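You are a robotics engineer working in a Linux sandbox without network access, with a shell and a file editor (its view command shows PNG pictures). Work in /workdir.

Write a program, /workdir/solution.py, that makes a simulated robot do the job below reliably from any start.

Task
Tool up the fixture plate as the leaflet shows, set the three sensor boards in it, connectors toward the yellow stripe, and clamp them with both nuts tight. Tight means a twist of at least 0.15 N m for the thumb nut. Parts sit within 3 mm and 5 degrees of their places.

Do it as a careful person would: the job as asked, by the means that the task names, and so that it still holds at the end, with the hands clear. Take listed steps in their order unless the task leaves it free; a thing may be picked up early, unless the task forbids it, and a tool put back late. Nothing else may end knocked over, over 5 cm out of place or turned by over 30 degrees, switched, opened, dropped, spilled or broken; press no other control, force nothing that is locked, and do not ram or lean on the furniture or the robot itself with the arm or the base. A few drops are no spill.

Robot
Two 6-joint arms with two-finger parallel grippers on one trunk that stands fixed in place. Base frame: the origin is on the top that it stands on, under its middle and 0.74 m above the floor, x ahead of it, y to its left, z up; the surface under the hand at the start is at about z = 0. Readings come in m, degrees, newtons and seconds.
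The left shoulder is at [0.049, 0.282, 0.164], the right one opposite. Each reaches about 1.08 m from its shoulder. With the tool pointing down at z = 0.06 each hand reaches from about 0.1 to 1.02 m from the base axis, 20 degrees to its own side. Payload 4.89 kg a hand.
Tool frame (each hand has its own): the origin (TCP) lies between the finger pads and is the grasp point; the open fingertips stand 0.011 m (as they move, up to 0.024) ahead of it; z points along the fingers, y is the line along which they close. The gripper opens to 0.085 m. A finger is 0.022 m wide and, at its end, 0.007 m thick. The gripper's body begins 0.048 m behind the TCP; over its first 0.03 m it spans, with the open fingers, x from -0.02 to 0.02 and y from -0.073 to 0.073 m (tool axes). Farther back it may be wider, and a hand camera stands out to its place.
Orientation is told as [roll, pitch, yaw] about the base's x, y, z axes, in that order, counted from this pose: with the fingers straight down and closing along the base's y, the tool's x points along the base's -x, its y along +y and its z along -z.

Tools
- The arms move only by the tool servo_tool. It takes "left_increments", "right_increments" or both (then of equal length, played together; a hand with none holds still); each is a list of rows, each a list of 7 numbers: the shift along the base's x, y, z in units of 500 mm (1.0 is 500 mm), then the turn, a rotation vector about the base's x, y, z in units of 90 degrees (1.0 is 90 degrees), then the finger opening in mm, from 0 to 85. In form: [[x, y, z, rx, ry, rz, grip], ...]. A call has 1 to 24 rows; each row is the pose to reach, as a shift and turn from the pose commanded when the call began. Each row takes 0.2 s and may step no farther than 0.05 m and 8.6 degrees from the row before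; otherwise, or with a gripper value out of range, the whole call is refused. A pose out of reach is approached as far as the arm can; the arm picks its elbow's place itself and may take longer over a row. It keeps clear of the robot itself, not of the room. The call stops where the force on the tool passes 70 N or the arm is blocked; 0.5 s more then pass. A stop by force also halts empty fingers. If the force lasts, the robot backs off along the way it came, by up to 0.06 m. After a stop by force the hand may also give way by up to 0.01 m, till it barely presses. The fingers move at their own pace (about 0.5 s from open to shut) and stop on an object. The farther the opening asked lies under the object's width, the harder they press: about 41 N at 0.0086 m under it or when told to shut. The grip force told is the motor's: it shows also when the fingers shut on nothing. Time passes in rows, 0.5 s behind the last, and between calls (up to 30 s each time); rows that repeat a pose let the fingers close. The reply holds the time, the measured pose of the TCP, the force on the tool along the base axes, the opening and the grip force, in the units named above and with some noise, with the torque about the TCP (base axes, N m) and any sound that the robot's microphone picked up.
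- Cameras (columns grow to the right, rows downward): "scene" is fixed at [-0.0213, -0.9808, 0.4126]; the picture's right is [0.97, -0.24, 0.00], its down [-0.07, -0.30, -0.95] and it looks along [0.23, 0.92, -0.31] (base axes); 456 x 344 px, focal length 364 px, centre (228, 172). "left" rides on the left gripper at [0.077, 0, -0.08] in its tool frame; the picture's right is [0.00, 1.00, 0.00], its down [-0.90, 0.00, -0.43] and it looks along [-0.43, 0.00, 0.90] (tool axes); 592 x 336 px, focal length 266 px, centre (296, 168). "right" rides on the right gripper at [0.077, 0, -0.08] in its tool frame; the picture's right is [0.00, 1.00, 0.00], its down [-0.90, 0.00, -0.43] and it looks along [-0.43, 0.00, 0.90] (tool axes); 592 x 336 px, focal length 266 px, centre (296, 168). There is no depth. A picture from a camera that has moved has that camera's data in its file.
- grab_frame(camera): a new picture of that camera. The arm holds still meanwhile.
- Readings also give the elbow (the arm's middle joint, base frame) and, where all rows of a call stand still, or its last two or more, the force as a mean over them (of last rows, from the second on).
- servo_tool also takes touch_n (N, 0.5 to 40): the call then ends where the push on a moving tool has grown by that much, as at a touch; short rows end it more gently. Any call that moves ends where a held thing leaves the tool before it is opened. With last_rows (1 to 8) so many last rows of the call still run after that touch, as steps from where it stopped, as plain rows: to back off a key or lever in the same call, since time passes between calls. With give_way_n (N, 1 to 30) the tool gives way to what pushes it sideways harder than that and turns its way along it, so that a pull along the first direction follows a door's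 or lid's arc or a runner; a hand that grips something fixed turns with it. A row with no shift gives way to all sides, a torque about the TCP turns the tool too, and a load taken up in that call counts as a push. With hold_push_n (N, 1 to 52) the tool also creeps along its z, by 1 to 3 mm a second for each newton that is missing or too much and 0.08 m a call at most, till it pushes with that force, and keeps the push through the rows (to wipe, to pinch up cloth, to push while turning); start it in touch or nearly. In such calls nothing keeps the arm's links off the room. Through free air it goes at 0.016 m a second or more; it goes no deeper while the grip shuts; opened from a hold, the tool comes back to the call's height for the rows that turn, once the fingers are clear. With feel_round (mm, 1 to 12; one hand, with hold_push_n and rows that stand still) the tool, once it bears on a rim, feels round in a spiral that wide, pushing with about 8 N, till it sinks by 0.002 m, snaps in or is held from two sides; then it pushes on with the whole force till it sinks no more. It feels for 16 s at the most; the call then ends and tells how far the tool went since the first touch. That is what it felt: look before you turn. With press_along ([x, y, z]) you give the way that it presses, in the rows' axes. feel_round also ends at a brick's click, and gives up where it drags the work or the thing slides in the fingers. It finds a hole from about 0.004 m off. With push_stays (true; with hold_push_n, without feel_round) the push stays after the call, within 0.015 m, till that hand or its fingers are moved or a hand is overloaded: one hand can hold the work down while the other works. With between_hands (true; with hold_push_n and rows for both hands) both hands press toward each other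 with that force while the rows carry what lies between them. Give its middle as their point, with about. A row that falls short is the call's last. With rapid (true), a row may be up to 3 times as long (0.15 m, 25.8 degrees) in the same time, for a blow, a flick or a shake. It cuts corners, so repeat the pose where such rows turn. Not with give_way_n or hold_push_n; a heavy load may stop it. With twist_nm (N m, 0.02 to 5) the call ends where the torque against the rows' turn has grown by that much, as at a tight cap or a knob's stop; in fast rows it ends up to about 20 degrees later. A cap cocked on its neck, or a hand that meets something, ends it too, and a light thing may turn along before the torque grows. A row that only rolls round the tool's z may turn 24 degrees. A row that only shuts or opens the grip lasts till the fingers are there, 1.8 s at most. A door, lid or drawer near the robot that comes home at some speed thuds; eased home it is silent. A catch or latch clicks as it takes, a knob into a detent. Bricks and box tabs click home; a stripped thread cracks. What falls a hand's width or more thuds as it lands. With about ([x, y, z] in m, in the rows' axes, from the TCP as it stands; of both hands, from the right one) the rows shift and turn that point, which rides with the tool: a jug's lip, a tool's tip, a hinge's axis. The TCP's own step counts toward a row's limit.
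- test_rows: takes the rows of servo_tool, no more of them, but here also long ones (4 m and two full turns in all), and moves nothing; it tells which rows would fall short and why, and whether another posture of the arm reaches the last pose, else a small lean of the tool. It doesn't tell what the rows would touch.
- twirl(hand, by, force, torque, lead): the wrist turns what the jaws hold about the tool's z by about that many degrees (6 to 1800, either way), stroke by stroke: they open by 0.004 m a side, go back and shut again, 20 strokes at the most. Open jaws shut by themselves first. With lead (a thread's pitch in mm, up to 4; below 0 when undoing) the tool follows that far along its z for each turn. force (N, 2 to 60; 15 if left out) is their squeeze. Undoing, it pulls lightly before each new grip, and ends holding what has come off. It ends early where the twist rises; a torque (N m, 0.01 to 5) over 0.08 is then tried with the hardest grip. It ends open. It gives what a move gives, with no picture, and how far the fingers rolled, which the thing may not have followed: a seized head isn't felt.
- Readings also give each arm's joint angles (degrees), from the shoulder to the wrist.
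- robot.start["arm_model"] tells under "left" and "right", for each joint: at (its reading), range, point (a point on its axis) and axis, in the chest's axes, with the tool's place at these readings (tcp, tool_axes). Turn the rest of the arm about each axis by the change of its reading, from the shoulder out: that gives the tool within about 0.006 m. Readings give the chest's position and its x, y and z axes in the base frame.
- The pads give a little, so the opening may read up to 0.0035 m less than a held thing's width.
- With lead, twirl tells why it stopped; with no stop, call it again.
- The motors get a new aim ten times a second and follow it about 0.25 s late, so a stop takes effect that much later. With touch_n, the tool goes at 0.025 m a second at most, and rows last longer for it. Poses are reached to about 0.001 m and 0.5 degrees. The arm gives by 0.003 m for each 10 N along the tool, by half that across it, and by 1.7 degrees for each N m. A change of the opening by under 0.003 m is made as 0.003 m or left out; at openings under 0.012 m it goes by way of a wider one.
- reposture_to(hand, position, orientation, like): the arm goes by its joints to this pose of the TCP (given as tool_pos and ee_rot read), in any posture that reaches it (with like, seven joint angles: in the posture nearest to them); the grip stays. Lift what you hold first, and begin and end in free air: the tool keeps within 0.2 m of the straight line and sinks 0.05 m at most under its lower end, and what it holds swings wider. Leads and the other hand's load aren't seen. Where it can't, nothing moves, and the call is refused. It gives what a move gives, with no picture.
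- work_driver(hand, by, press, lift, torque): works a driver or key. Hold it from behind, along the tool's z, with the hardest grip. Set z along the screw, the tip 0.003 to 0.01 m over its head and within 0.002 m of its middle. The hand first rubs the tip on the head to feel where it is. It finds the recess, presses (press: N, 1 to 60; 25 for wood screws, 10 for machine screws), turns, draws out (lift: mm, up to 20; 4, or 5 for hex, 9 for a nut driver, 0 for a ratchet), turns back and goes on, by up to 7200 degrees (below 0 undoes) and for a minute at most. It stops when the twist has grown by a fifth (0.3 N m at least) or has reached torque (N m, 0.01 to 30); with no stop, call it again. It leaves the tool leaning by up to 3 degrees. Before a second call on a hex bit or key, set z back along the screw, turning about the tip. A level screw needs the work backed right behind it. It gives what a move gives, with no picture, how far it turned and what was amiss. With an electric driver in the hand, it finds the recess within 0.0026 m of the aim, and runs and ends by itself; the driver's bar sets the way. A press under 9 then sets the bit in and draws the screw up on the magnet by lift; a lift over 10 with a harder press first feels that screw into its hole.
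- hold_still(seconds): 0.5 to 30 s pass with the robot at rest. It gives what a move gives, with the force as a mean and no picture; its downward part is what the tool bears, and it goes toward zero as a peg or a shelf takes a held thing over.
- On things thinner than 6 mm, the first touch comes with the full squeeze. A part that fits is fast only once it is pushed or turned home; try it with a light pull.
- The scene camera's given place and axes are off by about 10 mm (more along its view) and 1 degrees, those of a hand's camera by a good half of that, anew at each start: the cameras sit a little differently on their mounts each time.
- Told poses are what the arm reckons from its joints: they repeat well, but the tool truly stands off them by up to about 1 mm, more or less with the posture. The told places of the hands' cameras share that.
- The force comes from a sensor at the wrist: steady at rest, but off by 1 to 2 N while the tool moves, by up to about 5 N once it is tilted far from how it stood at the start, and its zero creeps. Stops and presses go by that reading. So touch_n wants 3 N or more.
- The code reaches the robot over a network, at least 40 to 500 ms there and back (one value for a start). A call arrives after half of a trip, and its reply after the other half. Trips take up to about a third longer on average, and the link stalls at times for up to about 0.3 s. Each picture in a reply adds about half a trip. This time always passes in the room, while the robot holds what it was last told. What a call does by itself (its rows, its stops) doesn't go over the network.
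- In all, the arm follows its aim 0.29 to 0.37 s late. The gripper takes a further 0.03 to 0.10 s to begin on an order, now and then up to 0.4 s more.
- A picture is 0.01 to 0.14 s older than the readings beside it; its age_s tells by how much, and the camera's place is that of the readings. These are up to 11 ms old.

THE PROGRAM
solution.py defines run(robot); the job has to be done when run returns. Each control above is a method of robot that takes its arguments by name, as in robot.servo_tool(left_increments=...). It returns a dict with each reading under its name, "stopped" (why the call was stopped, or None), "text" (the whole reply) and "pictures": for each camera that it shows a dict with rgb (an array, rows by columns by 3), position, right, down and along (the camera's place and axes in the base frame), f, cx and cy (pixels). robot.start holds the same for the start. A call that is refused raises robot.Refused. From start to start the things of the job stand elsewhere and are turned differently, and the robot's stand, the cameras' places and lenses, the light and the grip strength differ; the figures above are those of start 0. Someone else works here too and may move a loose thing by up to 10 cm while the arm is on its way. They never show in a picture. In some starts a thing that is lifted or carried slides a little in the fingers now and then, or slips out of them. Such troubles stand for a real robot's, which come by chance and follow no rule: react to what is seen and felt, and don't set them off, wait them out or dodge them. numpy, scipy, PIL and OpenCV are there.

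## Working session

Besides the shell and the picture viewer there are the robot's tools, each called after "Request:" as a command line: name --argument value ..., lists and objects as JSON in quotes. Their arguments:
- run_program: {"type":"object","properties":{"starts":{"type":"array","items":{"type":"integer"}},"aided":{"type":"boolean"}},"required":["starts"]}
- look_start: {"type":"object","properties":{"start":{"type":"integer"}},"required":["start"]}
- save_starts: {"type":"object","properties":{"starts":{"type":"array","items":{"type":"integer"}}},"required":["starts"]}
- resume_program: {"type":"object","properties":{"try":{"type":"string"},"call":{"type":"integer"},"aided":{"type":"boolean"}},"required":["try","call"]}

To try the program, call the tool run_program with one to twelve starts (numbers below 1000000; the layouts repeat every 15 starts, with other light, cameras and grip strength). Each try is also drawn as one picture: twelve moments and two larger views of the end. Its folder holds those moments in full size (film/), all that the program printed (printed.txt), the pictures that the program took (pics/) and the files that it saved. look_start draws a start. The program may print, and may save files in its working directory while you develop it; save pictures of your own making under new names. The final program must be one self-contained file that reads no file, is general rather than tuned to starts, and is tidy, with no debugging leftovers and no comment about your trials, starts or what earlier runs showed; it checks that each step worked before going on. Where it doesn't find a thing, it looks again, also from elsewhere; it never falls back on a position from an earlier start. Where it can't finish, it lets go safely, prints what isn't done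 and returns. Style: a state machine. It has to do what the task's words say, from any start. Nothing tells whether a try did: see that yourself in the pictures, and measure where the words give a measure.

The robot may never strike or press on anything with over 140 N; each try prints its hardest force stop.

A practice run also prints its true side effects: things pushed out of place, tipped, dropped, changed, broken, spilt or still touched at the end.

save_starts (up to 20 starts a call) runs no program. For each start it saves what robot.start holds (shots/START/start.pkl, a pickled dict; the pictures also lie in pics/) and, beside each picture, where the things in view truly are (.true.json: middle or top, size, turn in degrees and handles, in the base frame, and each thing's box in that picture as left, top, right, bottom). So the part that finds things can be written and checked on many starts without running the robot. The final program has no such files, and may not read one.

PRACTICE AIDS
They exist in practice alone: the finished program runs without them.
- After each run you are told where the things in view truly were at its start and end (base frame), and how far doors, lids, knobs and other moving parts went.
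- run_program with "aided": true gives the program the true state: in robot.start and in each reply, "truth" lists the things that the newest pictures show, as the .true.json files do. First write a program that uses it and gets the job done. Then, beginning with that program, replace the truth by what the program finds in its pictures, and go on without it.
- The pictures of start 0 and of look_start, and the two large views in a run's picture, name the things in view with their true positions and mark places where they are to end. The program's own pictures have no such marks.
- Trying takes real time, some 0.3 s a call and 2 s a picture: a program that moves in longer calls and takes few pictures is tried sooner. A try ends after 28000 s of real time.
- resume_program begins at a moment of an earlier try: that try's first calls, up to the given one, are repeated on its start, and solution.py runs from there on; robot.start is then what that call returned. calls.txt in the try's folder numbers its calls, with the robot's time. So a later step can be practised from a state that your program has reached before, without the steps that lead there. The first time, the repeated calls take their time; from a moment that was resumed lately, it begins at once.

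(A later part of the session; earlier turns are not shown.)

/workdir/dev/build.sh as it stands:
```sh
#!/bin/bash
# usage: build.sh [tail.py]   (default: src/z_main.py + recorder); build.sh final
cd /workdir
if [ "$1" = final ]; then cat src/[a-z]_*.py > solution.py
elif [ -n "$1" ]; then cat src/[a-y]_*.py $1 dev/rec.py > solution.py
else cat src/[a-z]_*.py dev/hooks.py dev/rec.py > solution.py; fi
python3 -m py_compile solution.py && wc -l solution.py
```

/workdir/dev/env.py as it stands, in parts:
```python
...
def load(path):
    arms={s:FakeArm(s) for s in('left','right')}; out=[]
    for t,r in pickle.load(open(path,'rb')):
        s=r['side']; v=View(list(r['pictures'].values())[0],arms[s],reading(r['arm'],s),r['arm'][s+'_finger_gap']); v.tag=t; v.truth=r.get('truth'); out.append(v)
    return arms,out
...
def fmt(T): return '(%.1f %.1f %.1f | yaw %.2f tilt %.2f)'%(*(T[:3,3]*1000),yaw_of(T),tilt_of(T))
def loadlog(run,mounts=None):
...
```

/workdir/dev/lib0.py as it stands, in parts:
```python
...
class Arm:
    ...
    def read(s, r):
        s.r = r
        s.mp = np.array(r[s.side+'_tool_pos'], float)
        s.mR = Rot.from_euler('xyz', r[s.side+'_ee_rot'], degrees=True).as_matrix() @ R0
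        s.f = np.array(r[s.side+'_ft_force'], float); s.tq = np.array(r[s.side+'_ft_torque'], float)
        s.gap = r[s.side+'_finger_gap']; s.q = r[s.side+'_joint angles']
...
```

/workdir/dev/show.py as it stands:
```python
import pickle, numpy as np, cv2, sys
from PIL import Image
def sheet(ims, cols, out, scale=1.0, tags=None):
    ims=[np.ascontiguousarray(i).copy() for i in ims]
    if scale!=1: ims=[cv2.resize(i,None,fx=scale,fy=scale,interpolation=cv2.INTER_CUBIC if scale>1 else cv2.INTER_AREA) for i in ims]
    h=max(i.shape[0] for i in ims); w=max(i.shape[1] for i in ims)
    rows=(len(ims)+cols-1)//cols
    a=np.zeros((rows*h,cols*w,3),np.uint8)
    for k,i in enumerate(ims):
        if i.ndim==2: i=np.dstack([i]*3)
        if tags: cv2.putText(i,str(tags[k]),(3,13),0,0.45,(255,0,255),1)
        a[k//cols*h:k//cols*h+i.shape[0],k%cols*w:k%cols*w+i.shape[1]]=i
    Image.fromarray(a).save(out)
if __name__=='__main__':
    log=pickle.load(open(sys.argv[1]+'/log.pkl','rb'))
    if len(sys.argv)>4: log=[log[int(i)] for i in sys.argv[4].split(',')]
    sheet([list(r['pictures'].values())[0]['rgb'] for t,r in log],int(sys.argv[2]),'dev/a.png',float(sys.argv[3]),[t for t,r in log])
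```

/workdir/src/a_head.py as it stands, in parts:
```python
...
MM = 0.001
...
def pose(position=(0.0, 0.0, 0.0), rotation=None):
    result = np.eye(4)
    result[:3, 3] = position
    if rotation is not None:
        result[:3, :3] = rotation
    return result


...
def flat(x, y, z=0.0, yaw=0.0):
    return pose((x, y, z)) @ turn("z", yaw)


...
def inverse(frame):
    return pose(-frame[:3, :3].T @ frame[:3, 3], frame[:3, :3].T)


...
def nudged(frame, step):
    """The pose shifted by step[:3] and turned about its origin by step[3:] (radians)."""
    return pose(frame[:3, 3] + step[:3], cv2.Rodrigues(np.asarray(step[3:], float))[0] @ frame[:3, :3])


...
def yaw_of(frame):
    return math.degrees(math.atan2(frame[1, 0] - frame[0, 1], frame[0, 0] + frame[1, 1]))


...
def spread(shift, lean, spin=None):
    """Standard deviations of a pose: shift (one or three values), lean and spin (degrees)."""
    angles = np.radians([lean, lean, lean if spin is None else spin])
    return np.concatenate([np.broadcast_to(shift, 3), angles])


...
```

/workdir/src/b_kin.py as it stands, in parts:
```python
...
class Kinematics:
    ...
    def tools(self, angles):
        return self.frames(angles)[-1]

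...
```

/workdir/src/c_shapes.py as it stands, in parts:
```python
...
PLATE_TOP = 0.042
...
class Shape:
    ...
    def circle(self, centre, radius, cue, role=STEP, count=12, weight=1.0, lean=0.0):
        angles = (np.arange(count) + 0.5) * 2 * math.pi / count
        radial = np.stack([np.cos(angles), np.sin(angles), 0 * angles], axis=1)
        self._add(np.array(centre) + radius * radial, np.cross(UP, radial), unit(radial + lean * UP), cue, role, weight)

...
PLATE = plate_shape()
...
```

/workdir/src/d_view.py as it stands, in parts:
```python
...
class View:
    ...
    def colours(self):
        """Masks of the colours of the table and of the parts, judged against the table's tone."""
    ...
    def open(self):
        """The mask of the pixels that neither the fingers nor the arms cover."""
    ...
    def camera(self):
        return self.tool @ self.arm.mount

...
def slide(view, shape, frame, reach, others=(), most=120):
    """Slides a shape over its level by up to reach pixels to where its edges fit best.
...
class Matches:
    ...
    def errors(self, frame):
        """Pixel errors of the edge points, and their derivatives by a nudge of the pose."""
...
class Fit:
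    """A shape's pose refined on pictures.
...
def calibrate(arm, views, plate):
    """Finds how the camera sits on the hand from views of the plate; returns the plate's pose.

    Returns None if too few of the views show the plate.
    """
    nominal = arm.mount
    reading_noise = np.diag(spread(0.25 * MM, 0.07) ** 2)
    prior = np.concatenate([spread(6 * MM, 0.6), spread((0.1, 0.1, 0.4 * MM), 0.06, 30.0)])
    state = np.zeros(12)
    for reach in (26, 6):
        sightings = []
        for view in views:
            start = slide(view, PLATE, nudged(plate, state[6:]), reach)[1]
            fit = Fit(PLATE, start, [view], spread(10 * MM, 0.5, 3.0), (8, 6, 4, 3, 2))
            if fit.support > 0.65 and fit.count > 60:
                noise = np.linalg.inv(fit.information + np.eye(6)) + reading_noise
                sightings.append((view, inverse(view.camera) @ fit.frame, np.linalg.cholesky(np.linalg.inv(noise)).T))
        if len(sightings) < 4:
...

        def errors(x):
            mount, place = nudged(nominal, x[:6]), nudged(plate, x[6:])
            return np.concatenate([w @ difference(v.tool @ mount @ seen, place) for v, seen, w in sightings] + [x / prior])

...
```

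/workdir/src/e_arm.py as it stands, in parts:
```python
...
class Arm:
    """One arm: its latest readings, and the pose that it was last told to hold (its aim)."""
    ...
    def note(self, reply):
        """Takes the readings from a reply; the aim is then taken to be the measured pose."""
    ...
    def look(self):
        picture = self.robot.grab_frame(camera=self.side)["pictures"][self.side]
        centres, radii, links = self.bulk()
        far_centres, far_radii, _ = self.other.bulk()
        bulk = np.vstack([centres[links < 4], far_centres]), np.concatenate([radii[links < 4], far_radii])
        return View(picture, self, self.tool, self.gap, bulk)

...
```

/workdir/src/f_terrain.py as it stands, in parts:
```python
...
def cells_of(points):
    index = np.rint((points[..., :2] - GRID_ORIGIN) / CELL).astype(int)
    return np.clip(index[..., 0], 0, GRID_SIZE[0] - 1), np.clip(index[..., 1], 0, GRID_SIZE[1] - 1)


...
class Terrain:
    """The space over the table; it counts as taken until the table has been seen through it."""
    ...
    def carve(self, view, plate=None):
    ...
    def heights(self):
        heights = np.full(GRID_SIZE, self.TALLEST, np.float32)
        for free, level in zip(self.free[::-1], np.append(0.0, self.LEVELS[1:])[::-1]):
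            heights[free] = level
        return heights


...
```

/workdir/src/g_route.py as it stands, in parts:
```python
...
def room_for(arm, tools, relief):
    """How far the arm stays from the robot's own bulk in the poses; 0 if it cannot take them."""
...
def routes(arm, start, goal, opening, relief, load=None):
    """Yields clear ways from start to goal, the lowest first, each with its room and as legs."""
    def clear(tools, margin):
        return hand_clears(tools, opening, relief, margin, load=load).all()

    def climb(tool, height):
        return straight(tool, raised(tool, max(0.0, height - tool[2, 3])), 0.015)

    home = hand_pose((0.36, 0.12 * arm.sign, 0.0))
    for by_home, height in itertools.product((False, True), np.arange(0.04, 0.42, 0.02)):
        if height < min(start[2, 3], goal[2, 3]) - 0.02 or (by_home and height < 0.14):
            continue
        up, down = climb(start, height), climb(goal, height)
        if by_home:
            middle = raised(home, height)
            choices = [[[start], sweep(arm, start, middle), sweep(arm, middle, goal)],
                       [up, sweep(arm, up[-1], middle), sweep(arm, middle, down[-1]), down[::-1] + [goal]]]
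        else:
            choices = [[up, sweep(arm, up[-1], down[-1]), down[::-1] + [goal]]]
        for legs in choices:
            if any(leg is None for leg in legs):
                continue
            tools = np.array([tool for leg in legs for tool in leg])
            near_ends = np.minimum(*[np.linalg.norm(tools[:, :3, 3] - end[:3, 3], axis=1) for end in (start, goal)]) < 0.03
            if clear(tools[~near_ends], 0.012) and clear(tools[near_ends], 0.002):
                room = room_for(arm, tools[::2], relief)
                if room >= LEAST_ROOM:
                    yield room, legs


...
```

View /workdir/dev/a.png

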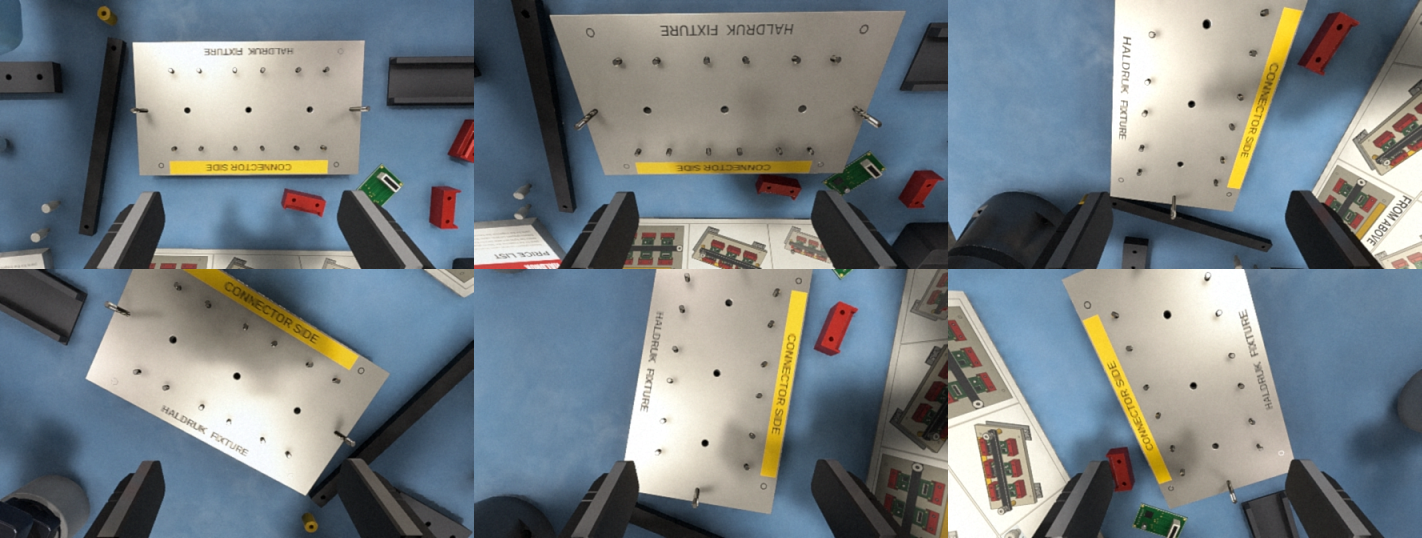

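```bash
cd /workdir; python3 - <<'E'
import re
s=open('src/d_view.py').read()
old=s[s.index("    for reach in (26, 6):"):s.index("        def errors(x):")]
new='''    for reach, depths, fewest in ((30, (-0.015, -0.005, 0.005, 0.015), 2), (10, (0.0,), 3), (4, (0.0,), 4)):
        sightings = []
        for view in views:
            starts = [pose(depth * view.camera[:3, 2]) @ nudged(plate, state[6:]) for depth in depths]
            start = max((slide(view, PLATE, start, reach) for start in starts), key=lambda found: found[0])[1]
            fit = Fit(PLATE, start, [view], spread(10 * MM, 0.5, 3.0), (8, 6, 4, 3, 2))
            if fit.support > 0.65 and fit.count > 60:
                noise = np.linalg.inv(fit.information + np.eye(6)) + reading_noise
                sightings.append((view, inverse(view.camera) @ fit.frame, np.linalg.cholesky(np.linalg.inv(noise)).T))
        if len(sightings) < fewest:
            arm.mount = nominal
            return None

'''
s=s.replace(old,new); open('src/d_view.py','w').write(s)
s=open('src/g_route.py').read()
s=s.replace('''            tools = np.array([tool for leg in legs for tool in leg])
            near_ends = np.minimum(*[np.linalg.norm(tools[:, :3, 3] - end[:3, 3], axis=1) for end in (start, goal)]) < 0.03
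            if clear(tools[~near_ends], 0.012) and clear(tools[near_ends], 0.002):
                room = room_for(arm, tools[::2], relief)
''','''            tools = np.array([tool for leg in legs[1:] for tool in leg])
            near_ends = np.minimum(*[np.linalg.norm(tools[:, :3, 3] - end[:3, 3], axis=1) for end in (start, goal)]) < 0.03
            if clear(tools[~near_ends], 0.012) and clear(tools[near_ends], 0.002):
                room = room_for(arm, legs[0][::2] + list(tools[::2]), relief)
''')
open('src/g_route.py','w').write(s)
E
cat > /tmp/a.py <<'E'
exec(open('/workdir/dev/env.py').read())
log,arms,V=loadlog('runs/020_start5/log.pkl')
t=time.time(); P=calibrate(arms['left'],V[-6:],flat(0.3053,-0.1484,0.042,0.53)); print(fmt(P),arms['left'].mount[:3,3],time.time()-t)
E
python3 /tmp/a.py; dev/build.sh dev/x6.py
```

```text
(304.8 -140.5 42.1 | yaw -0.07 tilt 0.05) [ 0.0748 -0.0062 -0.0677] 1.2787158489227295
1040 solution.py
```

Request:
run_program --starts '[2,5,9,10,11,12,13,14]' --aided true

```text
start 2: the program ran to its end; ended at 150 s after 68 calls; force stops 0; side effects: none; picture: runs/021_start2/film.png
truly, at the start (base frame, m): stop block middle [0.302, 0.049, 0.011], turned -19.0 degrees; stop block middle [0.416, 0.04, 0.011], turned -72.0 degrees; support pin middle [0.363, -0.325, 0.012], turned -6.0 degrees; stop block middle [0.271, 0.151, 0.011], turned 147.0 degrees; stop block middle [0.399, 0.225, 0.011], turned 168.0 degrees; sensor board middle [0.105, 0.278, 0.006], turned -41.0 degrees; support pin middle [0.22, -0.33, 0.012], turned 83.0 degrees; stop block middle [0.457, 0.349, 0.011], turned 99.0 degrees; stop block middle [0.484, 0.255, 0.011], turned 172.0 degrees; sensor board middle [0.453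, 0.112, 0.006], turned -93.0 degrees; hold-down bar middle [0.455, -0.162, 0.008], turned -79.0 degrees; spacer sleeve middle [0.153, -0.376, 0.01], turned 24.0 degrees; thumb nut middle [0.332, -0.538, 0.01], turned 162.0 degrees; thumb nut middle [0.319, -0.413, 0.01], turned -82.0 degrees; leaflet middle [0.631, -0.134, 0.133], turned -92.0 degrees; black antistatic tote middle [0.61, 0.29, 0.028], turned -90.0 degrees
truly, at the end (base frame, m): stop block middle [0.302, 0.049, 0.011], turned -19.0 degrees; stop block middle [0.416, 0.04, 0.011], turned -72.0 degrees; sensor board middle [0.335, 0.354, 0.006], turned 125.0 degrees; support pin middle [0.363, -0.325, 0.012], turned -6.0 degrees; stop block middle [0.271, 0.151, 0.011], turned 147.0 degrees; stop block middle [0.399, 0.225, 0.011], turned 168.0 degrees; sensor board middle [0.105, 0.278, 0.006], turned -41.0 degrees; stop block middle [0.457, 0.349, 0.011], turned 99.0 degrees; stop block middle [0.484, 0.255, 0.011], turned 172.0 degrees; sensor board middle [0.453, 0.112, 0.006], turned -93.0 degrees; hold-down bar middle [0.455, -0.162, 0.008], turned -79.0 degrees; spacer sleeve middle [0.153, -0.376, 0.01], turned 24.0 degrees; spacer sleeve middle [0.176, -0.23, 0.01], turned -71.0 degrees; thumb nut middle [0.332, -0.538, 0.01], turned 162.0 degrees; thumb nut middle [0.319, -0.413, 0.01], turned -82.0 degrees; spot lamp middle [0.43, 0.822, 0.03], turned -90.0 degrees
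True True True True True True True True True True
True True True True True True True True
plate (314.4 -133.6 42.0 | yaw -0.04 tilt 0.00)
True True True True True True left (305.1 -139.9 41.9 | yaw 0.11 tilt 0.09) [ 82.63  -0.36 -77.71] True
True True True True True True right (304.9 -140.1 42.2 | yaw 0.28 tilt 0.09) [ 70.28   1.48 -70.24] True

start 5: the program ran to its end; ended at 164 s after 68 calls; force stops 0; side effects: none; picture: runs/021_start5/film.png
truly, at the start (base frame, m): support pin middle [0.495, -0.463, 0.012], turned -11.0 degrees; stop block middle [0.456, 0.164, 0.011], turned 1.0 degrees; support pin middle [0.449, -0.442, 0.012], turned 38.0 degrees; stop block middle [0.447, -0.055, 0.011], turned -103.0 degrees; stop block middle [0.353, 0.194, 0.011], turned 158.0 degrees; sensor board middle [0.435, 0.062, 0.006], turned 48.0 degrees; support pin middle [0.351, -0.595, 0.012], turned 141.0 degrees; stop block middle [0.489, 0.275, 0.011], turned -29.0 degrees; stop block middle [0.383, 0.271, 0.011], turned 83.0 degrees; hold-down bar middle [0.349, -0.361, 0.008], turned -12.0 degrees; thumb nut middle [0.353, -0.518, 0.01], turned 142.0 degrees; leaflet middle [0.625, -0.129, 0.133], turned -91.0 degrees; black antistatic tote middle [0.61, 0.29, 0.028], turned -90.0 degrees
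truly, at the end (base frame, m): support pin middle [0.495, -0.463, 0.012], turned -11.0 degrees; stop block middle [0.456, 0.164, 0.011], turned 1.0 degrees; support pin middle [0.449, -0.442, 0.012], turned 38.0 degrees; stop block middle [0.447, -0.055, 0.011], turned -103.0 degrees; stop block middle [0.353, 0.194, 0.011], turned 158.0 degrees; sensor board middle [0.435, 0.062, 0.006], turned 48.0 degrees; support pin middle [0.351, -0.595, 0.012], turned 141.0 degrees; stop block middle [0.489, 0.275, 0.011], turned -29.0 degrees; stop block middle [0.383, 0.271, 0.011], turned 83.0 degrees; hold-down bar middle [0.349, -0.361, 0.008], turned -12.0 degrees; spacer sleeve middle [0.215, -0.627, 0.01], turned -91.0 degrees; thumb nut middle [0.353, -0.518, 0.01], turned 142.0 degrees; thumb nut middle [0.274, -0.676, 0.01], turned -30.0 degrees; lamp frame middle [0.305, 0.94, 0.006], turned -90.0 degrees
True True True True True True True True True True
True True True True True True True True
plate (305.6 -148.9 42.0 | yaw 0.64 tilt 0.00)
True True True True True True left (304.7 -140.5 42.2 | yaw -0.24 tilt 0.06) [ 74.78  -5.95 -67.75] True
True True True True True True right (304.2 -140.6 41.9 | yaw -0.07 tilt 0.06) [ 81.91   7.06 -85.5 ] True

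start 9: the program ran to its end; ended at 156 s after 68 calls; force stops 0; side effects: none; picture: runs/021_start9/film.png
truly, at the start (base frame, m): stop block middle [0.383, 0.625, 0.011], turned 50.0 degrees; stop block middle [0.462, 0.242, 0.011], turned -141.0 degrees; sensor board middle [0.31, 0.405, 0.025], turned 128.0 degrees; stop block middle [0.415, 0.481, 0.011], turned -179.0 degrees; stop block middle [0.259, 0.654, 0.011], turned 2.0 degrees; sensor board middle [0.176, 0.246, 0.006], turned -89.0 degrees; stop block middle [0.55, 0.411, 0.011], turned 118.0 degrees; stop block middle [0.443, 0.528, 0.011], turned 174.0 degrees; sensor board middle [0.44, 0.373, 0.006], turned 9.0 degrees; hold-down bar middle [0.457, 0.009, 0.008], turned 83.0 degrees; leaflet middle [0.641, 0.125, 0.133], turned -91.0 degrees; black antistatic tote middle [0.61, 0.59, 0.028], turned -90.0 degrees; board rest middle [0.278, 0.458, 0.009], turned -84.0 degrees; price list book middle [0.61, -0.26, 0.008], turned -84.0 degrees
truly, at the end (base frame, m): stop block middle [0.383, 0.625, 0.011], turned 50.0 degrees; stop block middle [0.462, 0.242, 0.011], turned -141.0 degrees; sensor board middle [0.31, 0.405, 0.025], turned 128.0 degrees; stop block middle [0.415, 0.481, 0.011], turned -179.0 degrees; stop block middle [0.259, 0.654, 0.011], turned 2.0 degrees; sensor board middle [0.176, 0.246, 0.006], turned -89.0 degrees; stop block middle [0.55, 0.411, 0.011], turned 118.0 degrees; stop block middle [0.443, 0.528, 0.011], turned 174.0 degrees; sensor board middle [0.44, 0.373, 0.006], turned 9.0 degrees; hold-down bar middle [0.457, 0.009, 0.008], turned 83.0 degrees
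True True True True True True True True True True
True True True True True True True True
plate (303.7 152.2 42.0 | yaw 0.32 tilt 0.00)
True True True True True True left (305.2 159.9 41.9 | yaw -0.12 tilt 0.07) [ 79.07   4.54 -89.7 ] True
True True True True True True right (304.8 160.5 42.1 | yaw 0.27 tilt 0.10) [ 73.01   9.48 -80.52] True

start 10: the program ran to its end; ended at 163 s after 68 calls; force stops 0; side effects: none; picture: runs/021_start10/film.png
truly, at the start (base frame, m): support pin middle [0.46, -0.335, 0.012], turned 97.0 degrees; stop block middle [0.388, 0.302, 0.011], turned -99.0 degrees; stop block middle [0.174, 0.207, 0.011], turned -146.0 degrees; sensor board middle [0.285, 0.419, 0.026], turned 125.0 degrees; support pin middle [0.351, -0.155, 0.012], turned 104.0 degrees; stop block middle [0.398, 0.602, 0.011], turned 50.0 degrees; stop block middle [0.469, 0.172, 0.011], turned -87.0 degrees; sensor board middle [0.454, 0.469, 0.006], turned 176.0 degrees; support pin middle [0.357, -0.206, 0.012], turned -104.0 degrees; stop block middle [0.384, 0.437, 0.011], turned -129.0 degrees; stop block middle [0.566, 0.272, 0.011], turned -41.0 degrees; sensor board middle [0.19, 0.375, 0.006], turned 172.0 degrees; hold-down bar middle [0.435, -0.042, 0.008], turned 73.0 degrees; spacer sleeve middle [0.36, -0.386, 0.01], turned 14.0 degrees; spacer sleeve middle [0.332, -0.248, 0.01], turned 60.0 degrees; thumb nut middle [0.26, -0.133, 0.01], turned 170.0 degrees
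truly, at the end (base frame, m): support pin middle [0.46, -0.335, 0.012], turned 97.0 degrees; stop block middle [0.388, 0.302, 0.011], turned -99.0 degrees; stop block middle [0.174, 0.207, 0.011], turned -146.0 degrees; sensor board middle [0.285, 0.419, 0.026], turned 125.0 degrees; stop block middle [0.398, 0.602, 0.011], turned 50.0 degrees; stop block middle [0.469, 0.172, 0.011], turned -87.0 degrees; stop block middle [0.384, 0.437, 0.011], turned -129.0 degrees; stop block middle [0.566, 0.272, 0.011], turned -41.0 degrees; sensor board middle [0.19, 0.375, 0.006], turned 172.0 degrees; hold-down bar middle [0.435, -0.042, 0.008], turned 73.0 degrees; spacer sleeve middle [0.36, -0.386, 0.01], turned 14.0 degrees; spot lamp middle [0.43, 1.022, 0.03], turned -90.0 degrees
True True True True True True True True True True
True True True True True True True True
plate (305.1 63.1 42.0 | yaw -0.69 tilt 0.00)
True True True True True True left (304.9 60.0 41.9 | yaw -0.13 tilt 0.05) [ 78.14   4.63 -83.09] True
True True True True True True right (305.0 60.5 42.1 | yaw -0.01 tilt 0.10) [ 80.51  -2.65 -82.77] True

start 11: the program ran to its end; ended at 150 s after 69 calls; force stops 0; side effects: none; picture: runs/021_start11/film.png
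truly, at the start (base frame, m): support pin middle [0.471, -0.417, 0.012], turned 2.0 degrees; stop block middle [0.491, -0.041, 0.011], turned 98.0 degrees; stop block middle [0.1, 0.183, 0.011], turned 67.0 degrees; sensor board middle [0.428, 0.007, 0.009], turned -134.0 degrees; support pin middle [0.375, -0.517, 0.012], turned 117.0 degrees; stop block middle [0.485, 0.164, 0.011], turned -47.0 degrees; stop block middle [0.402, 0.2, 0.011], turned -179.0 degrees; sensor board middle [0.456, 0.345, 0.006], turned -139.0 degrees; stop block middle [0.2, 0.363, 0.011], turned 164.0 degrees; sensor board middle [0.388, 0.134, 0.006], turned -66.0 degrees; hold-down bar middle [0.298, -0.365, 0.008], turned -3.0 degrees; spacer sleeve middle [0.429, -0.292, 0.01], turned -176.0 degrees; spacer sleeve middle [0.499, -0.528, 0.01], turned -98.0 degrees; thumb nut middle [0.534, -0.415, 0.01], turned 117.0 degrees; thumb nut middle [0.141, -0.585, 0.01], turned -131.0 degrees; price list book middle [0.61, -0.56, 0.008], turned -84.0 degrees
truly, at the end (base frame, m): support pin middle [0.471, -0.417, 0.012], turned 2.0 degrees; stop block middle [0.491, -0.041, 0.011], turned 98.0 degrees; stop block middle [0.1, 0.183, 0.011], turned 67.0 degrees; sensor board middle [0.428, 0.007, 0.009], turned -134.0 degrees; support pin middle [0.375, -0.517, 0.012], turned 117.0 degrees; stop block middle [0.402, 0.2, 0.011], turned -179.0 degrees; sensor board middle [0.456, 0.345, 0.006], turned -139.0 degrees; stop block middle [0.2, 0.363, 0.011], turned 164.0 degrees; stop block middle [0.176, 0.019, 0.011], turned -148.0 degrees; sensor board middle [0.388, 0.134, 0.006], turned -66.0 degrees; hold-down bar middle [0.298, -0.365, 0.008], turned -3.0 degrees; spacer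 sleeve middle [0.429, -0.292, 0.01], turned -176.0 degrees; spacer sleeve middle [0.499, -0.528, 0.01], turned -98.0 degrees; thumb nut middle [0.534, -0.415, 0.01], turned 117.0 degrees; thumb nut middle [0.141, -0.585, 0.01], turned -131.0 degrees; spot lamp middle [0.43, 0.822, 0.03], turned -90.0 degrees
True True True True True True True True True True
True True True True True True True True
plate (305.7 -141.4 42.0 | yaw -0.39 tilt 0.00)
True True True True True True left (304.5 -140.8 42.0 | yaw -0.17 tilt 0.06) [ 75.84  -0.76 -84.25] True
True True True True True True right (304.5 -140.3 41.9 | yaw -0.35 tilt 0.01) [ 72.54  -2.1  -81.81] True

start 12: the program ran to its end; ended at 159 s after 69 calls; force stops 0; side effects: none; picture: runs/021_start12/film.png
truly, at the start (base frame, m): support pin middle [0.384, -0.153, 0.012], turned -98.0 degrees; stop block middle [0.444, 0.207, 0.011], turned -133.0 degrees; sensor board middle [0.298, 0.381, 0.006], turned 99.0 degrees; support pin middle [0.298, -0.574, 0.012], turned 168.0 degrees; stop block middle [0.411, -0.004, 0.011], turned -71.0 degrees; stop block middle [0.346, 0.128, 0.011], turned 147.0 degrees; support pin middle [0.31, -0.393, 0.012], turned -54.0 degrees; stop block middle [0.352, 0.231, 0.011], turned 49.0 degrees; stop block middle [0.439, 0.102, 0.011], turned -37.0 degrees; sensor board middle [0.427, 0.354, 0.006], turned -9.0 degrees; hold-down bar middle [0.092, -0.287, 0.008], turned 163.0 degrees; spacer sleeve middle [0.431, -0.395, 0.01], turned -160.0 degrees; spacer sleeve middle [0.286, -0.47, 0.01], turned -94.0 degrees; thumb nut middle [0.303, -0.304, 0.01], turned 47.0 degrees; thumb nut middle [0.393, -0.231, 0.01], turned -161.0 degrees; leaflet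 middle [0.591, -0.059, 0.133], turned -90.0 degrees
truly, at the end (base frame, m): support pin middle [0.384, -0.153, 0.012], turned -98.0 degrees; stop block middle [0.005, 0.195, 0.011], turned -135.0 degrees; sensor board middle [0.298, 0.381, 0.006], turned 99.0 degrees; support pin middle [0.298, -0.574, 0.012], turned 168.0 degrees; stop block middle [0.411, -0.004, 0.011], turned -71.0 degrees; stop block middle [0.346, 0.128, 0.011], turned 147.0 degrees; sensor board middle [0.127, -0.048, 0.006], turned 130.0 degrees; support pin middle [0.31, -0.393, 0.012], turned -54.0 degrees; stop block middle [0.352, 0.231, 0.011], turned 49.0 degrees; stop block middle [0.439, 0.102, 0.011], turned -37.0 degrees; sensor board middle [0.427, 0.354, 0.006], turned -9.0 degrees; hold-down bar middle [0.092, -0.287, 0.008], turned 163.0 degrees; spacer sleeve middle [0.431, -0.395, 0.01], turned -160.0 degrees; spacer sleeve middle [0.286, -0.47, 0.01], turned -94.0 degrees; thumb nut middle [0.303, -0.304, 0.01], turned 47.0 degrees; thumb nut middle [0.393, -0.231, 0.01], turned -161.0 degrees
True True True True True True True True True True
True True True True True True True True
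plate (255.5 -83.9 42.0 | yaw -0.09 tilt 0.00)
True True True True True True left (255.5 -90.3 41.7 | yaw 0.03 tilt 0.07) [ 78.16  -0.79 -85.7 ] True
True True True True True True right (254.5 -90.0 42.0 | yaw -0.26 tilt 0.03) [ 75.6   -1.66 -81.88] True

start 13: the program ran to its end; ended at 142 s after 67 calls; force stops 0; side effects: none; picture: runs/021_start13/film.png
truly, at the start (base frame, m): support pin middle [0.416, -0.517, 0.012], turned -122.0 degrees; stop block middle [0.426, -0.088, 0.011], turned 38.0 degrees; sensor board middle [0.398, 0.172, 0.006], turned 123.0 degrees; support pin middle [0.422, -0.23, 0.012], turned -40.0 degrees; stop block middle [0.434, 0.052, 0.011], turned 90.0 degrees; stop block middle [0.462, 0.281, 0.011], turned 105.0 degrees; stop block middle [0.108, 0.224, 0.011], turned 103.0 degrees; stop block middle [0.416, 0.452, 0.011], turned 124.0 degrees; hold-down bar middle [0.362, -0.324, 0.008], turned 2.0 degrees; spacer sleeve middle [0.382, -0.441, 0.01], turned 124.0 degrees; spacer sleeve middle [0.349, -0.484, 0.01], turned 148.0 degrees; thumb nut middle [0.496, -0.178, 0.01], turned -78.0 degrees; thumb nut middle [0.314, -0.387, 0.01], turned -140.0 degrees; leaflet middle [0.64, -0.035, 0.133], turned -90.0 degrees; price list book middle [0.61, -0.51, 0.008], turned -84.0 degrees; black antistatic tote middle [0.61, 0.34, 0.028], turned -90.0 degrees
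truly, at the end (base frame, m): support pin middle [0.416, -0.517, 0.012], turned -122.0 degrees; stop block middle [0.426, -0.088, 0.011], turned 38.0 degrees; sensor board middle [0.398, 0.172, 0.006], turned 123.0 degrees; support pin middle [0.422, -0.23, 0.012], turned -40.0 degrees; stop block middle [0.434, 0.052, 0.011], turned 90.0 degrees; support pin middle [0.179, -0.191, 0.012], turned 37.0 degrees; stop block middle [0.108, 0.224, 0.011], turned 103.0 degrees; stop block middle [0.416, 0.452, 0.011], turned 124.0 degrees; sensor board middle [0.282, 0.206, 0.024], turned 102.0 degrees; hold-down bar middle [0.362, -0.324, 0.008], turned 2.0 degrees; spacer sleeve middle [0.382, -0.441, 0.01], turned 124.0 degrees; spacer sleeve middle [0.349, -0.484, 0.01], turned 148.0 degrees; thumb nut middle [0.496, -0.178, 0.01], turned -78.0 degrees; thumb nut middle [0.314, -0.387, 0.01], turned -140.0 degrees; lamp holder middle [0.43, 0.95, 0.008], turned -90.0 degrees
True True True True True True True True True True
True True True True True True True True
plate (308.9 -93.5 42.0 | yaw -0.03 tilt 0.00)
True True True True True True left (305.3 -90.3 42.1 | yaw 0.19 tilt 0.02) [ 83.65   6.8  -92.1 ] True
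True True True True True True right (305.6 -90.0 42.1 | yaw 0.28 tilt 0.04) [ 76.26  -2.24 -78.71] True

start 14: the program ran to its end; ended at 161 s after 69 calls; force stops 0; side effects: none; picture: runs/021_start14/film.png
truly, at the start (base frame, m): support pin middle [0.458, -0.058, 0.012], turned -95.0 degrees; stop block middle [0.48, -0.198, 0.011], turned -80.0 degrees; stop block middle [0.459, 0.009, 0.011], turned 58.0 degrees; sensor board middle [0.166, 0.236, 0.006], turned -77.0 degrees; support pin middle [0.316, -0.39, 0.012], turned -31.0 degrees; stop block middle [0.368, 0.223, 0.011], turned 143.0 degrees; stop block middle [0.459, 0.153, 0.011], turned 117.0 degrees; sensor board middle [0.441, 0.075, 0.006], turned -143.0 degrees; support pin middle [0.362, -0.421, 0.012], turned -125.0 degrees; stop block middle [0.484, 0.262, 0.011], turned -133.0 degrees; stop block middle [0.345, 0.381, 0.011], turned -8.0 degrees; sensor board middle [0.316, 0.313, 0.006], turned -82.0 degrees; hold-down bar middle [0.343, -0.325, 0.008], turned 7.0 degrees; spacer sleeve middle [0.081, -0.541, 0.01], turned 25.0 degrees; spacer sleeve middle [0.428, -0.402, 0.01], turned -118.0 degrees; thumb nut middle [0.361, -0.47, 0.01], turned 64.0 degrees
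truly, at the end (base frame, m): support pin middle [0.458, -0.058, 0.012], turned -95.0 degrees; stop block middle [0.48, -0.198, 0.011], turned -80.0 degrees; stop block middle [0.459, 0.009, 0.011], turned 58.0 degrees; sensor board middle [0.166, 0.236, 0.006], turned -77.0 degrees; support pin middle [0.316, -0.39, 0.012], turned -31.0 degrees; sensor board middle [0.441, 0.075, 0.006], turned -143.0 degrees; support pin middle [0.362, -0.421, 0.012], turned -125.0 degrees; sensor board middle [0.316, 0.313, 0.006], turned -82.0 degrees; hold-down bar middle [0.343, -0.325, 0.008], turned 7.0 degrees; spacer sleeve middle [0.081, -0.541, 0.01], turned 25.0 degrees; spacer sleeve middle [0.428, -0.402, 0.01], turned -118.0 degrees; thumb nut middle [0.361, -0.47, 0.01], turned 64.0 degrees; thumb nut middle [0.177, -0.392, 0.01], turned -142.0 degrees
True True True True True True True True True True
True True True True True True True True
plate (306.3 -140.0 42.0 | yaw -0.05 tilt 0.00)
True True True True True True left (305.0 -140.3 42.1 | yaw -0.24 tilt 0.05) [ 74.45  -1.69 -76.13] True
True True True True True True right (304.9 -140.3 41.9 | yaw 0.07 tilt 0.06) [ 73.72  -2.52 -81.16] True
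```

```bash
cd /workdir
cat >> dev/env.py <<'E'
KIND={'support pin':'pin','stop block':'block','sensor board':'board','spacer sleeve':'sleeve','hold-down bar':'bar','thumb nut':'nut'}
class Replay:
    class Refused(Exception): pass
    def __init__(s,start): s.start=start
def replay(path,mounts=None,upto=None):
    log=pickle.load(open(path,'rb')); rb=Replay(log[0][2]); arms={s:Arm(rb,s) for s in('left','right')}
    arms['left'].other,arms['right'].other=arms['right'],arms['left']; V=[]
    for s in arms:
        if mounts: arms[s].mount=mounts[s]
    last=log[0][2]
    for i,(n,kw,r) in enumerate(log[:upto]):
        if 'left_tool_pos' in r:
            last=r
            for a in arms.values(): a.note(r)
        if n=='grab_frame' and kw['camera'] in arms:
            rb.grab_frame=lambda camera,r=r: r
            v=arms[kw['camera']].look(); v.call=i; v.truth=r.get('truth'); v.reply=last; V.append(v)
    return log,arms,V
def layout(L):
    d=sorted(p for p in glob.glob(f'/workdir/runs/0[12][019]_start{L}/cal.pkl'))[-1][:-7]
    mounts,PP=pickle.load(open(d+'cal.pkl','rb')); log,arms,V=replay(d+'log.pkl',mounts)
    truth=[]
    for t in [t for v in V for t in v.truth or []]+json.load(open('/workdir/data/truth.json'))[str(L)]:
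        if not any(u['name']==t['name'] and np.linalg.norm(np.subtract(u['centre'],t['centre']))<0.004 for u in truth): truth.append(t)
    P=flat(*((PP['left']+PP['right'])/2)[:2,3],PLATE_TOP,(yaw_of(PP['left'])+yaw_of(PP['right']))/2)
    return arms,V,P,truth
def hmap(H):
    im=cv2.applyColorMap((np.sqrt(H/0.29)*255).astype(np.uint8),cv2.COLORMAP_TURBO)[...,::-1]; return np.ascontiguousarray(im)
E
cat > /tmp/a.py <<'E'
exec(open('/workdir/dev/env.py').read())
import collections
COL={'table':(90,130,200),'red':(255,0,0),'yellow':(255,255,0),'green':(0,200,0),'pale':(255,255,255),'dark':(50,50,50)}
ims=[]
for L in range(15):
    arms,V,P,truth=layout(L)
    print(L,len(V),dict(collections.Counter(KIND[t['name']] for t in truth if t['name'] in KIND)))
    if L in(0,4,9,11):
      for v in (V[4],V[13]):
        m=np.zeros_like(v.rgb); m[:]=(255,0,255)
        for k,c in COL.items(): m[v.colours[k]]=c
        ims+=[v.rgb,m]
sheet(ims,4,'dev/a.png',0.8)
E
python3 /tmp/a.py
```

```text
0 28 {'block': 6, 'board': 3, 'pin': 3, 'bar': 1, 'sleeve': 2, 'nut': 2}
1 28 {'pin': 3, 'block': 6, 'board': 3, 'bar': 1, 'sleeve': 2, 'nut': 2}
2 28 {'block': 6, 'board': 3, 'pin': 3, 'bar': 1, 'sleeve': 2, 'nut': 2}
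3 28 {'pin': 3, 'block': 6, 'board': 3, 'bar': 1, 'sleeve': 2, 'nut': 2}
4 28 {'pin': 3, 'block': 6, 'board': 3, 'bar': 1, 'sleeve': 2, 'nut': 2}
5 28 {'pin': 3, 'block': 6, 'bar': 1, 'nut': 2, 'sleeve': 2, 'board': 3}
6 28 {'block': 6, 'board': 3, 'bar': 1, 'nut': 2, 'pin': 3, 'sleeve': 2}
7 28 {'block': 6, 'board': 3, 'pin': 3, 'bar': 1, 'sleeve': 2, 'nut': 2}
8 28 {'pin': 3, 'block': 6, 'board': 3, 'bar': 1, 'sleeve': 2, 'nut': 2}
9 28 {'block': 6, 'board': 3, 'bar': 1, 'pin': 3, 'sleeve': 2, 'nut': 2}
10 28 {'pin': 3, 'block': 6, 'board': 3, 'bar': 1, 'sleeve': 2, 'nut': 1}
11 28 {'pin': 3, 'block': 6, 'board': 3, 'bar': 1, 'sleeve': 2, 'nut': 2}
12 28 {'pin': 3, 'block': 6, 'board': 3, 'bar': 1, 'sleeve': 2, 'nut': 2}
13 28 {'pin': 3, 'block': 6, 'board': 3, 'bar': 1, 'sleeve': 2, 'nut': 2}
14 28 {'pin': 3, 'block': 6, 'board': 3, 'bar': 1, 'sleeve': 2, 'nut': 2}
```

View /workdir/dev/a.png

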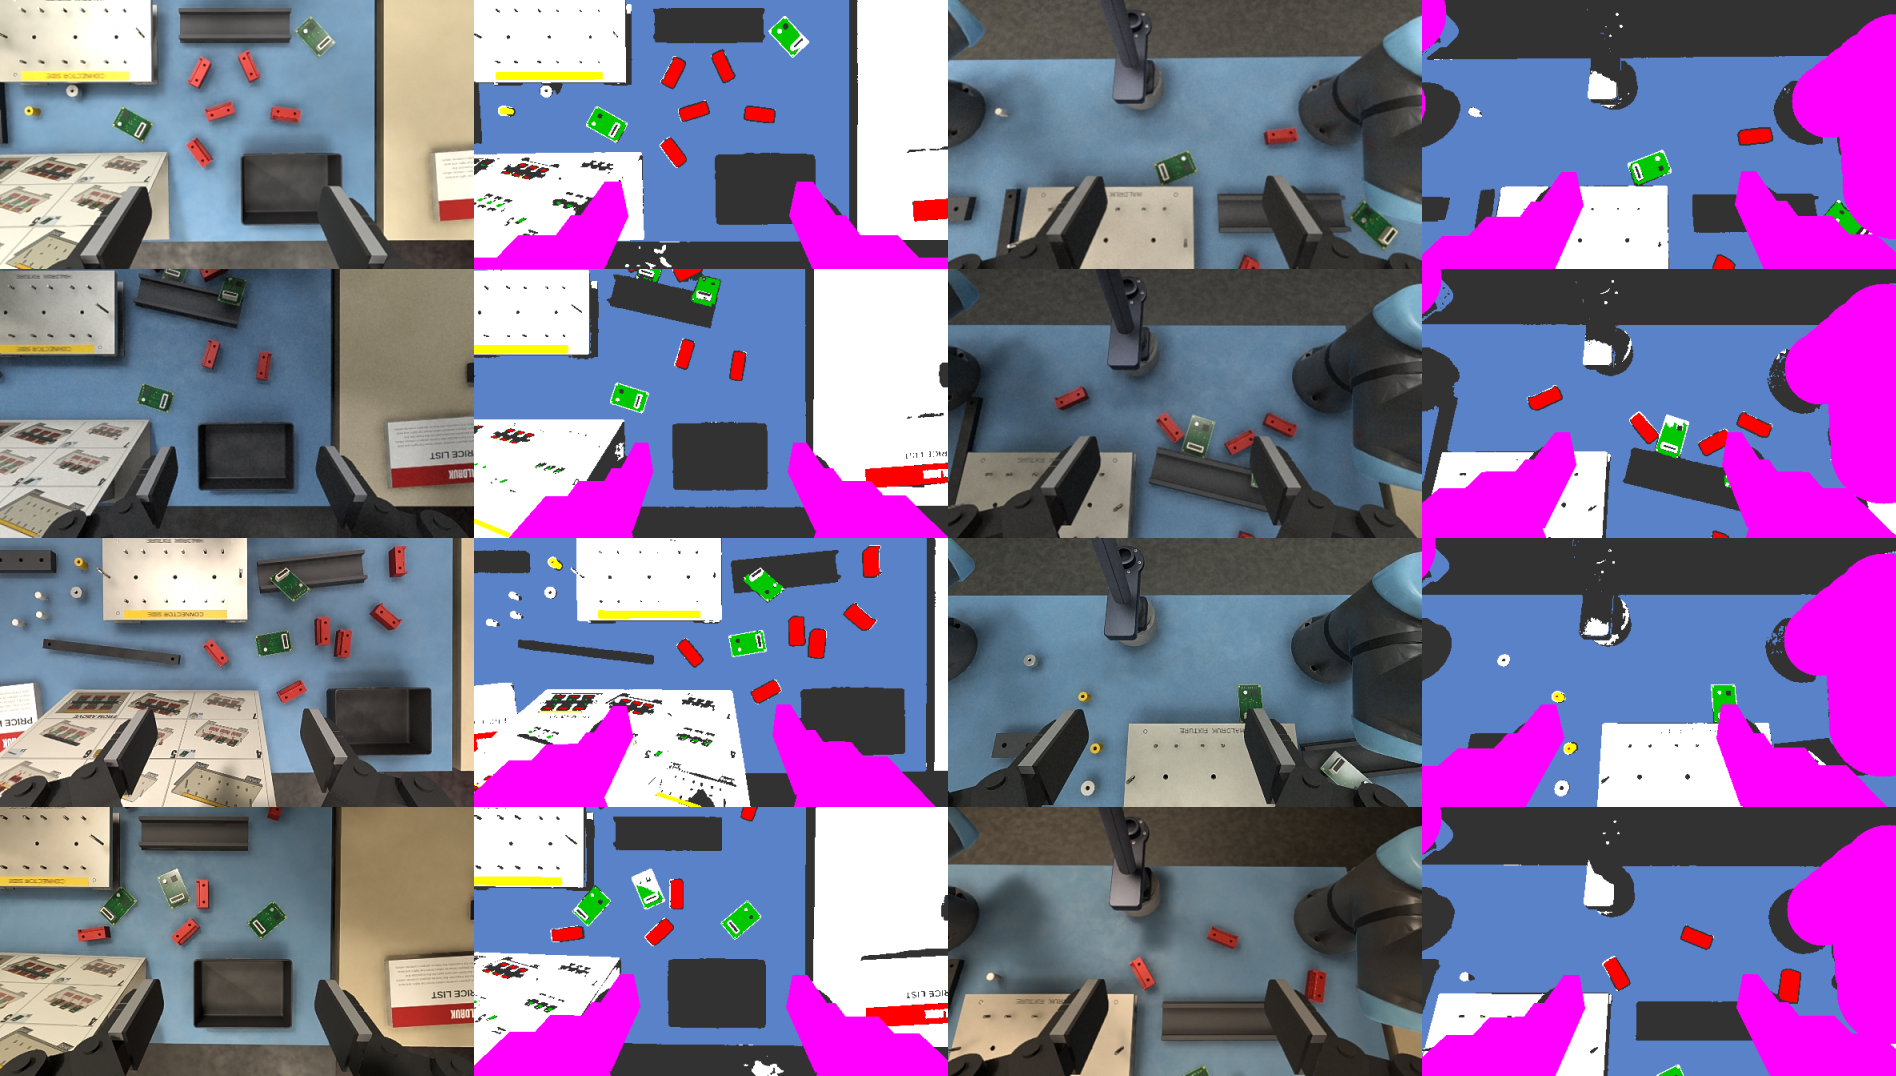

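```bash
cd /workdir; cat > /tmp/a.py <<'E'
exec(open('/workdir/dev/env.py').read())
ims=[]
for L in (0,4,10,12):
    arms,V,P,truth=layout(L); T=Terrain(); t=time.time()
    for v in V: T.carve(v,P)
    H=T.heights(); print(time.time()-t)
    im=hmap(H)
    for u in truth:
        if u['name'] in KIND: c=cells_of(np.array(u['centre'])); cv2.circle(im,(int(c[1]),int(c[0])),2,(255,255,255),-1)
    ims.append(im[40:540,60:940])
sheet(ims,2,'dev/a.png',1.0)
E
python3 /tmp/a.py
```

```text
2.677175760269165
2.4639945030212402
2.8396155834198
2.1520447731018066
```

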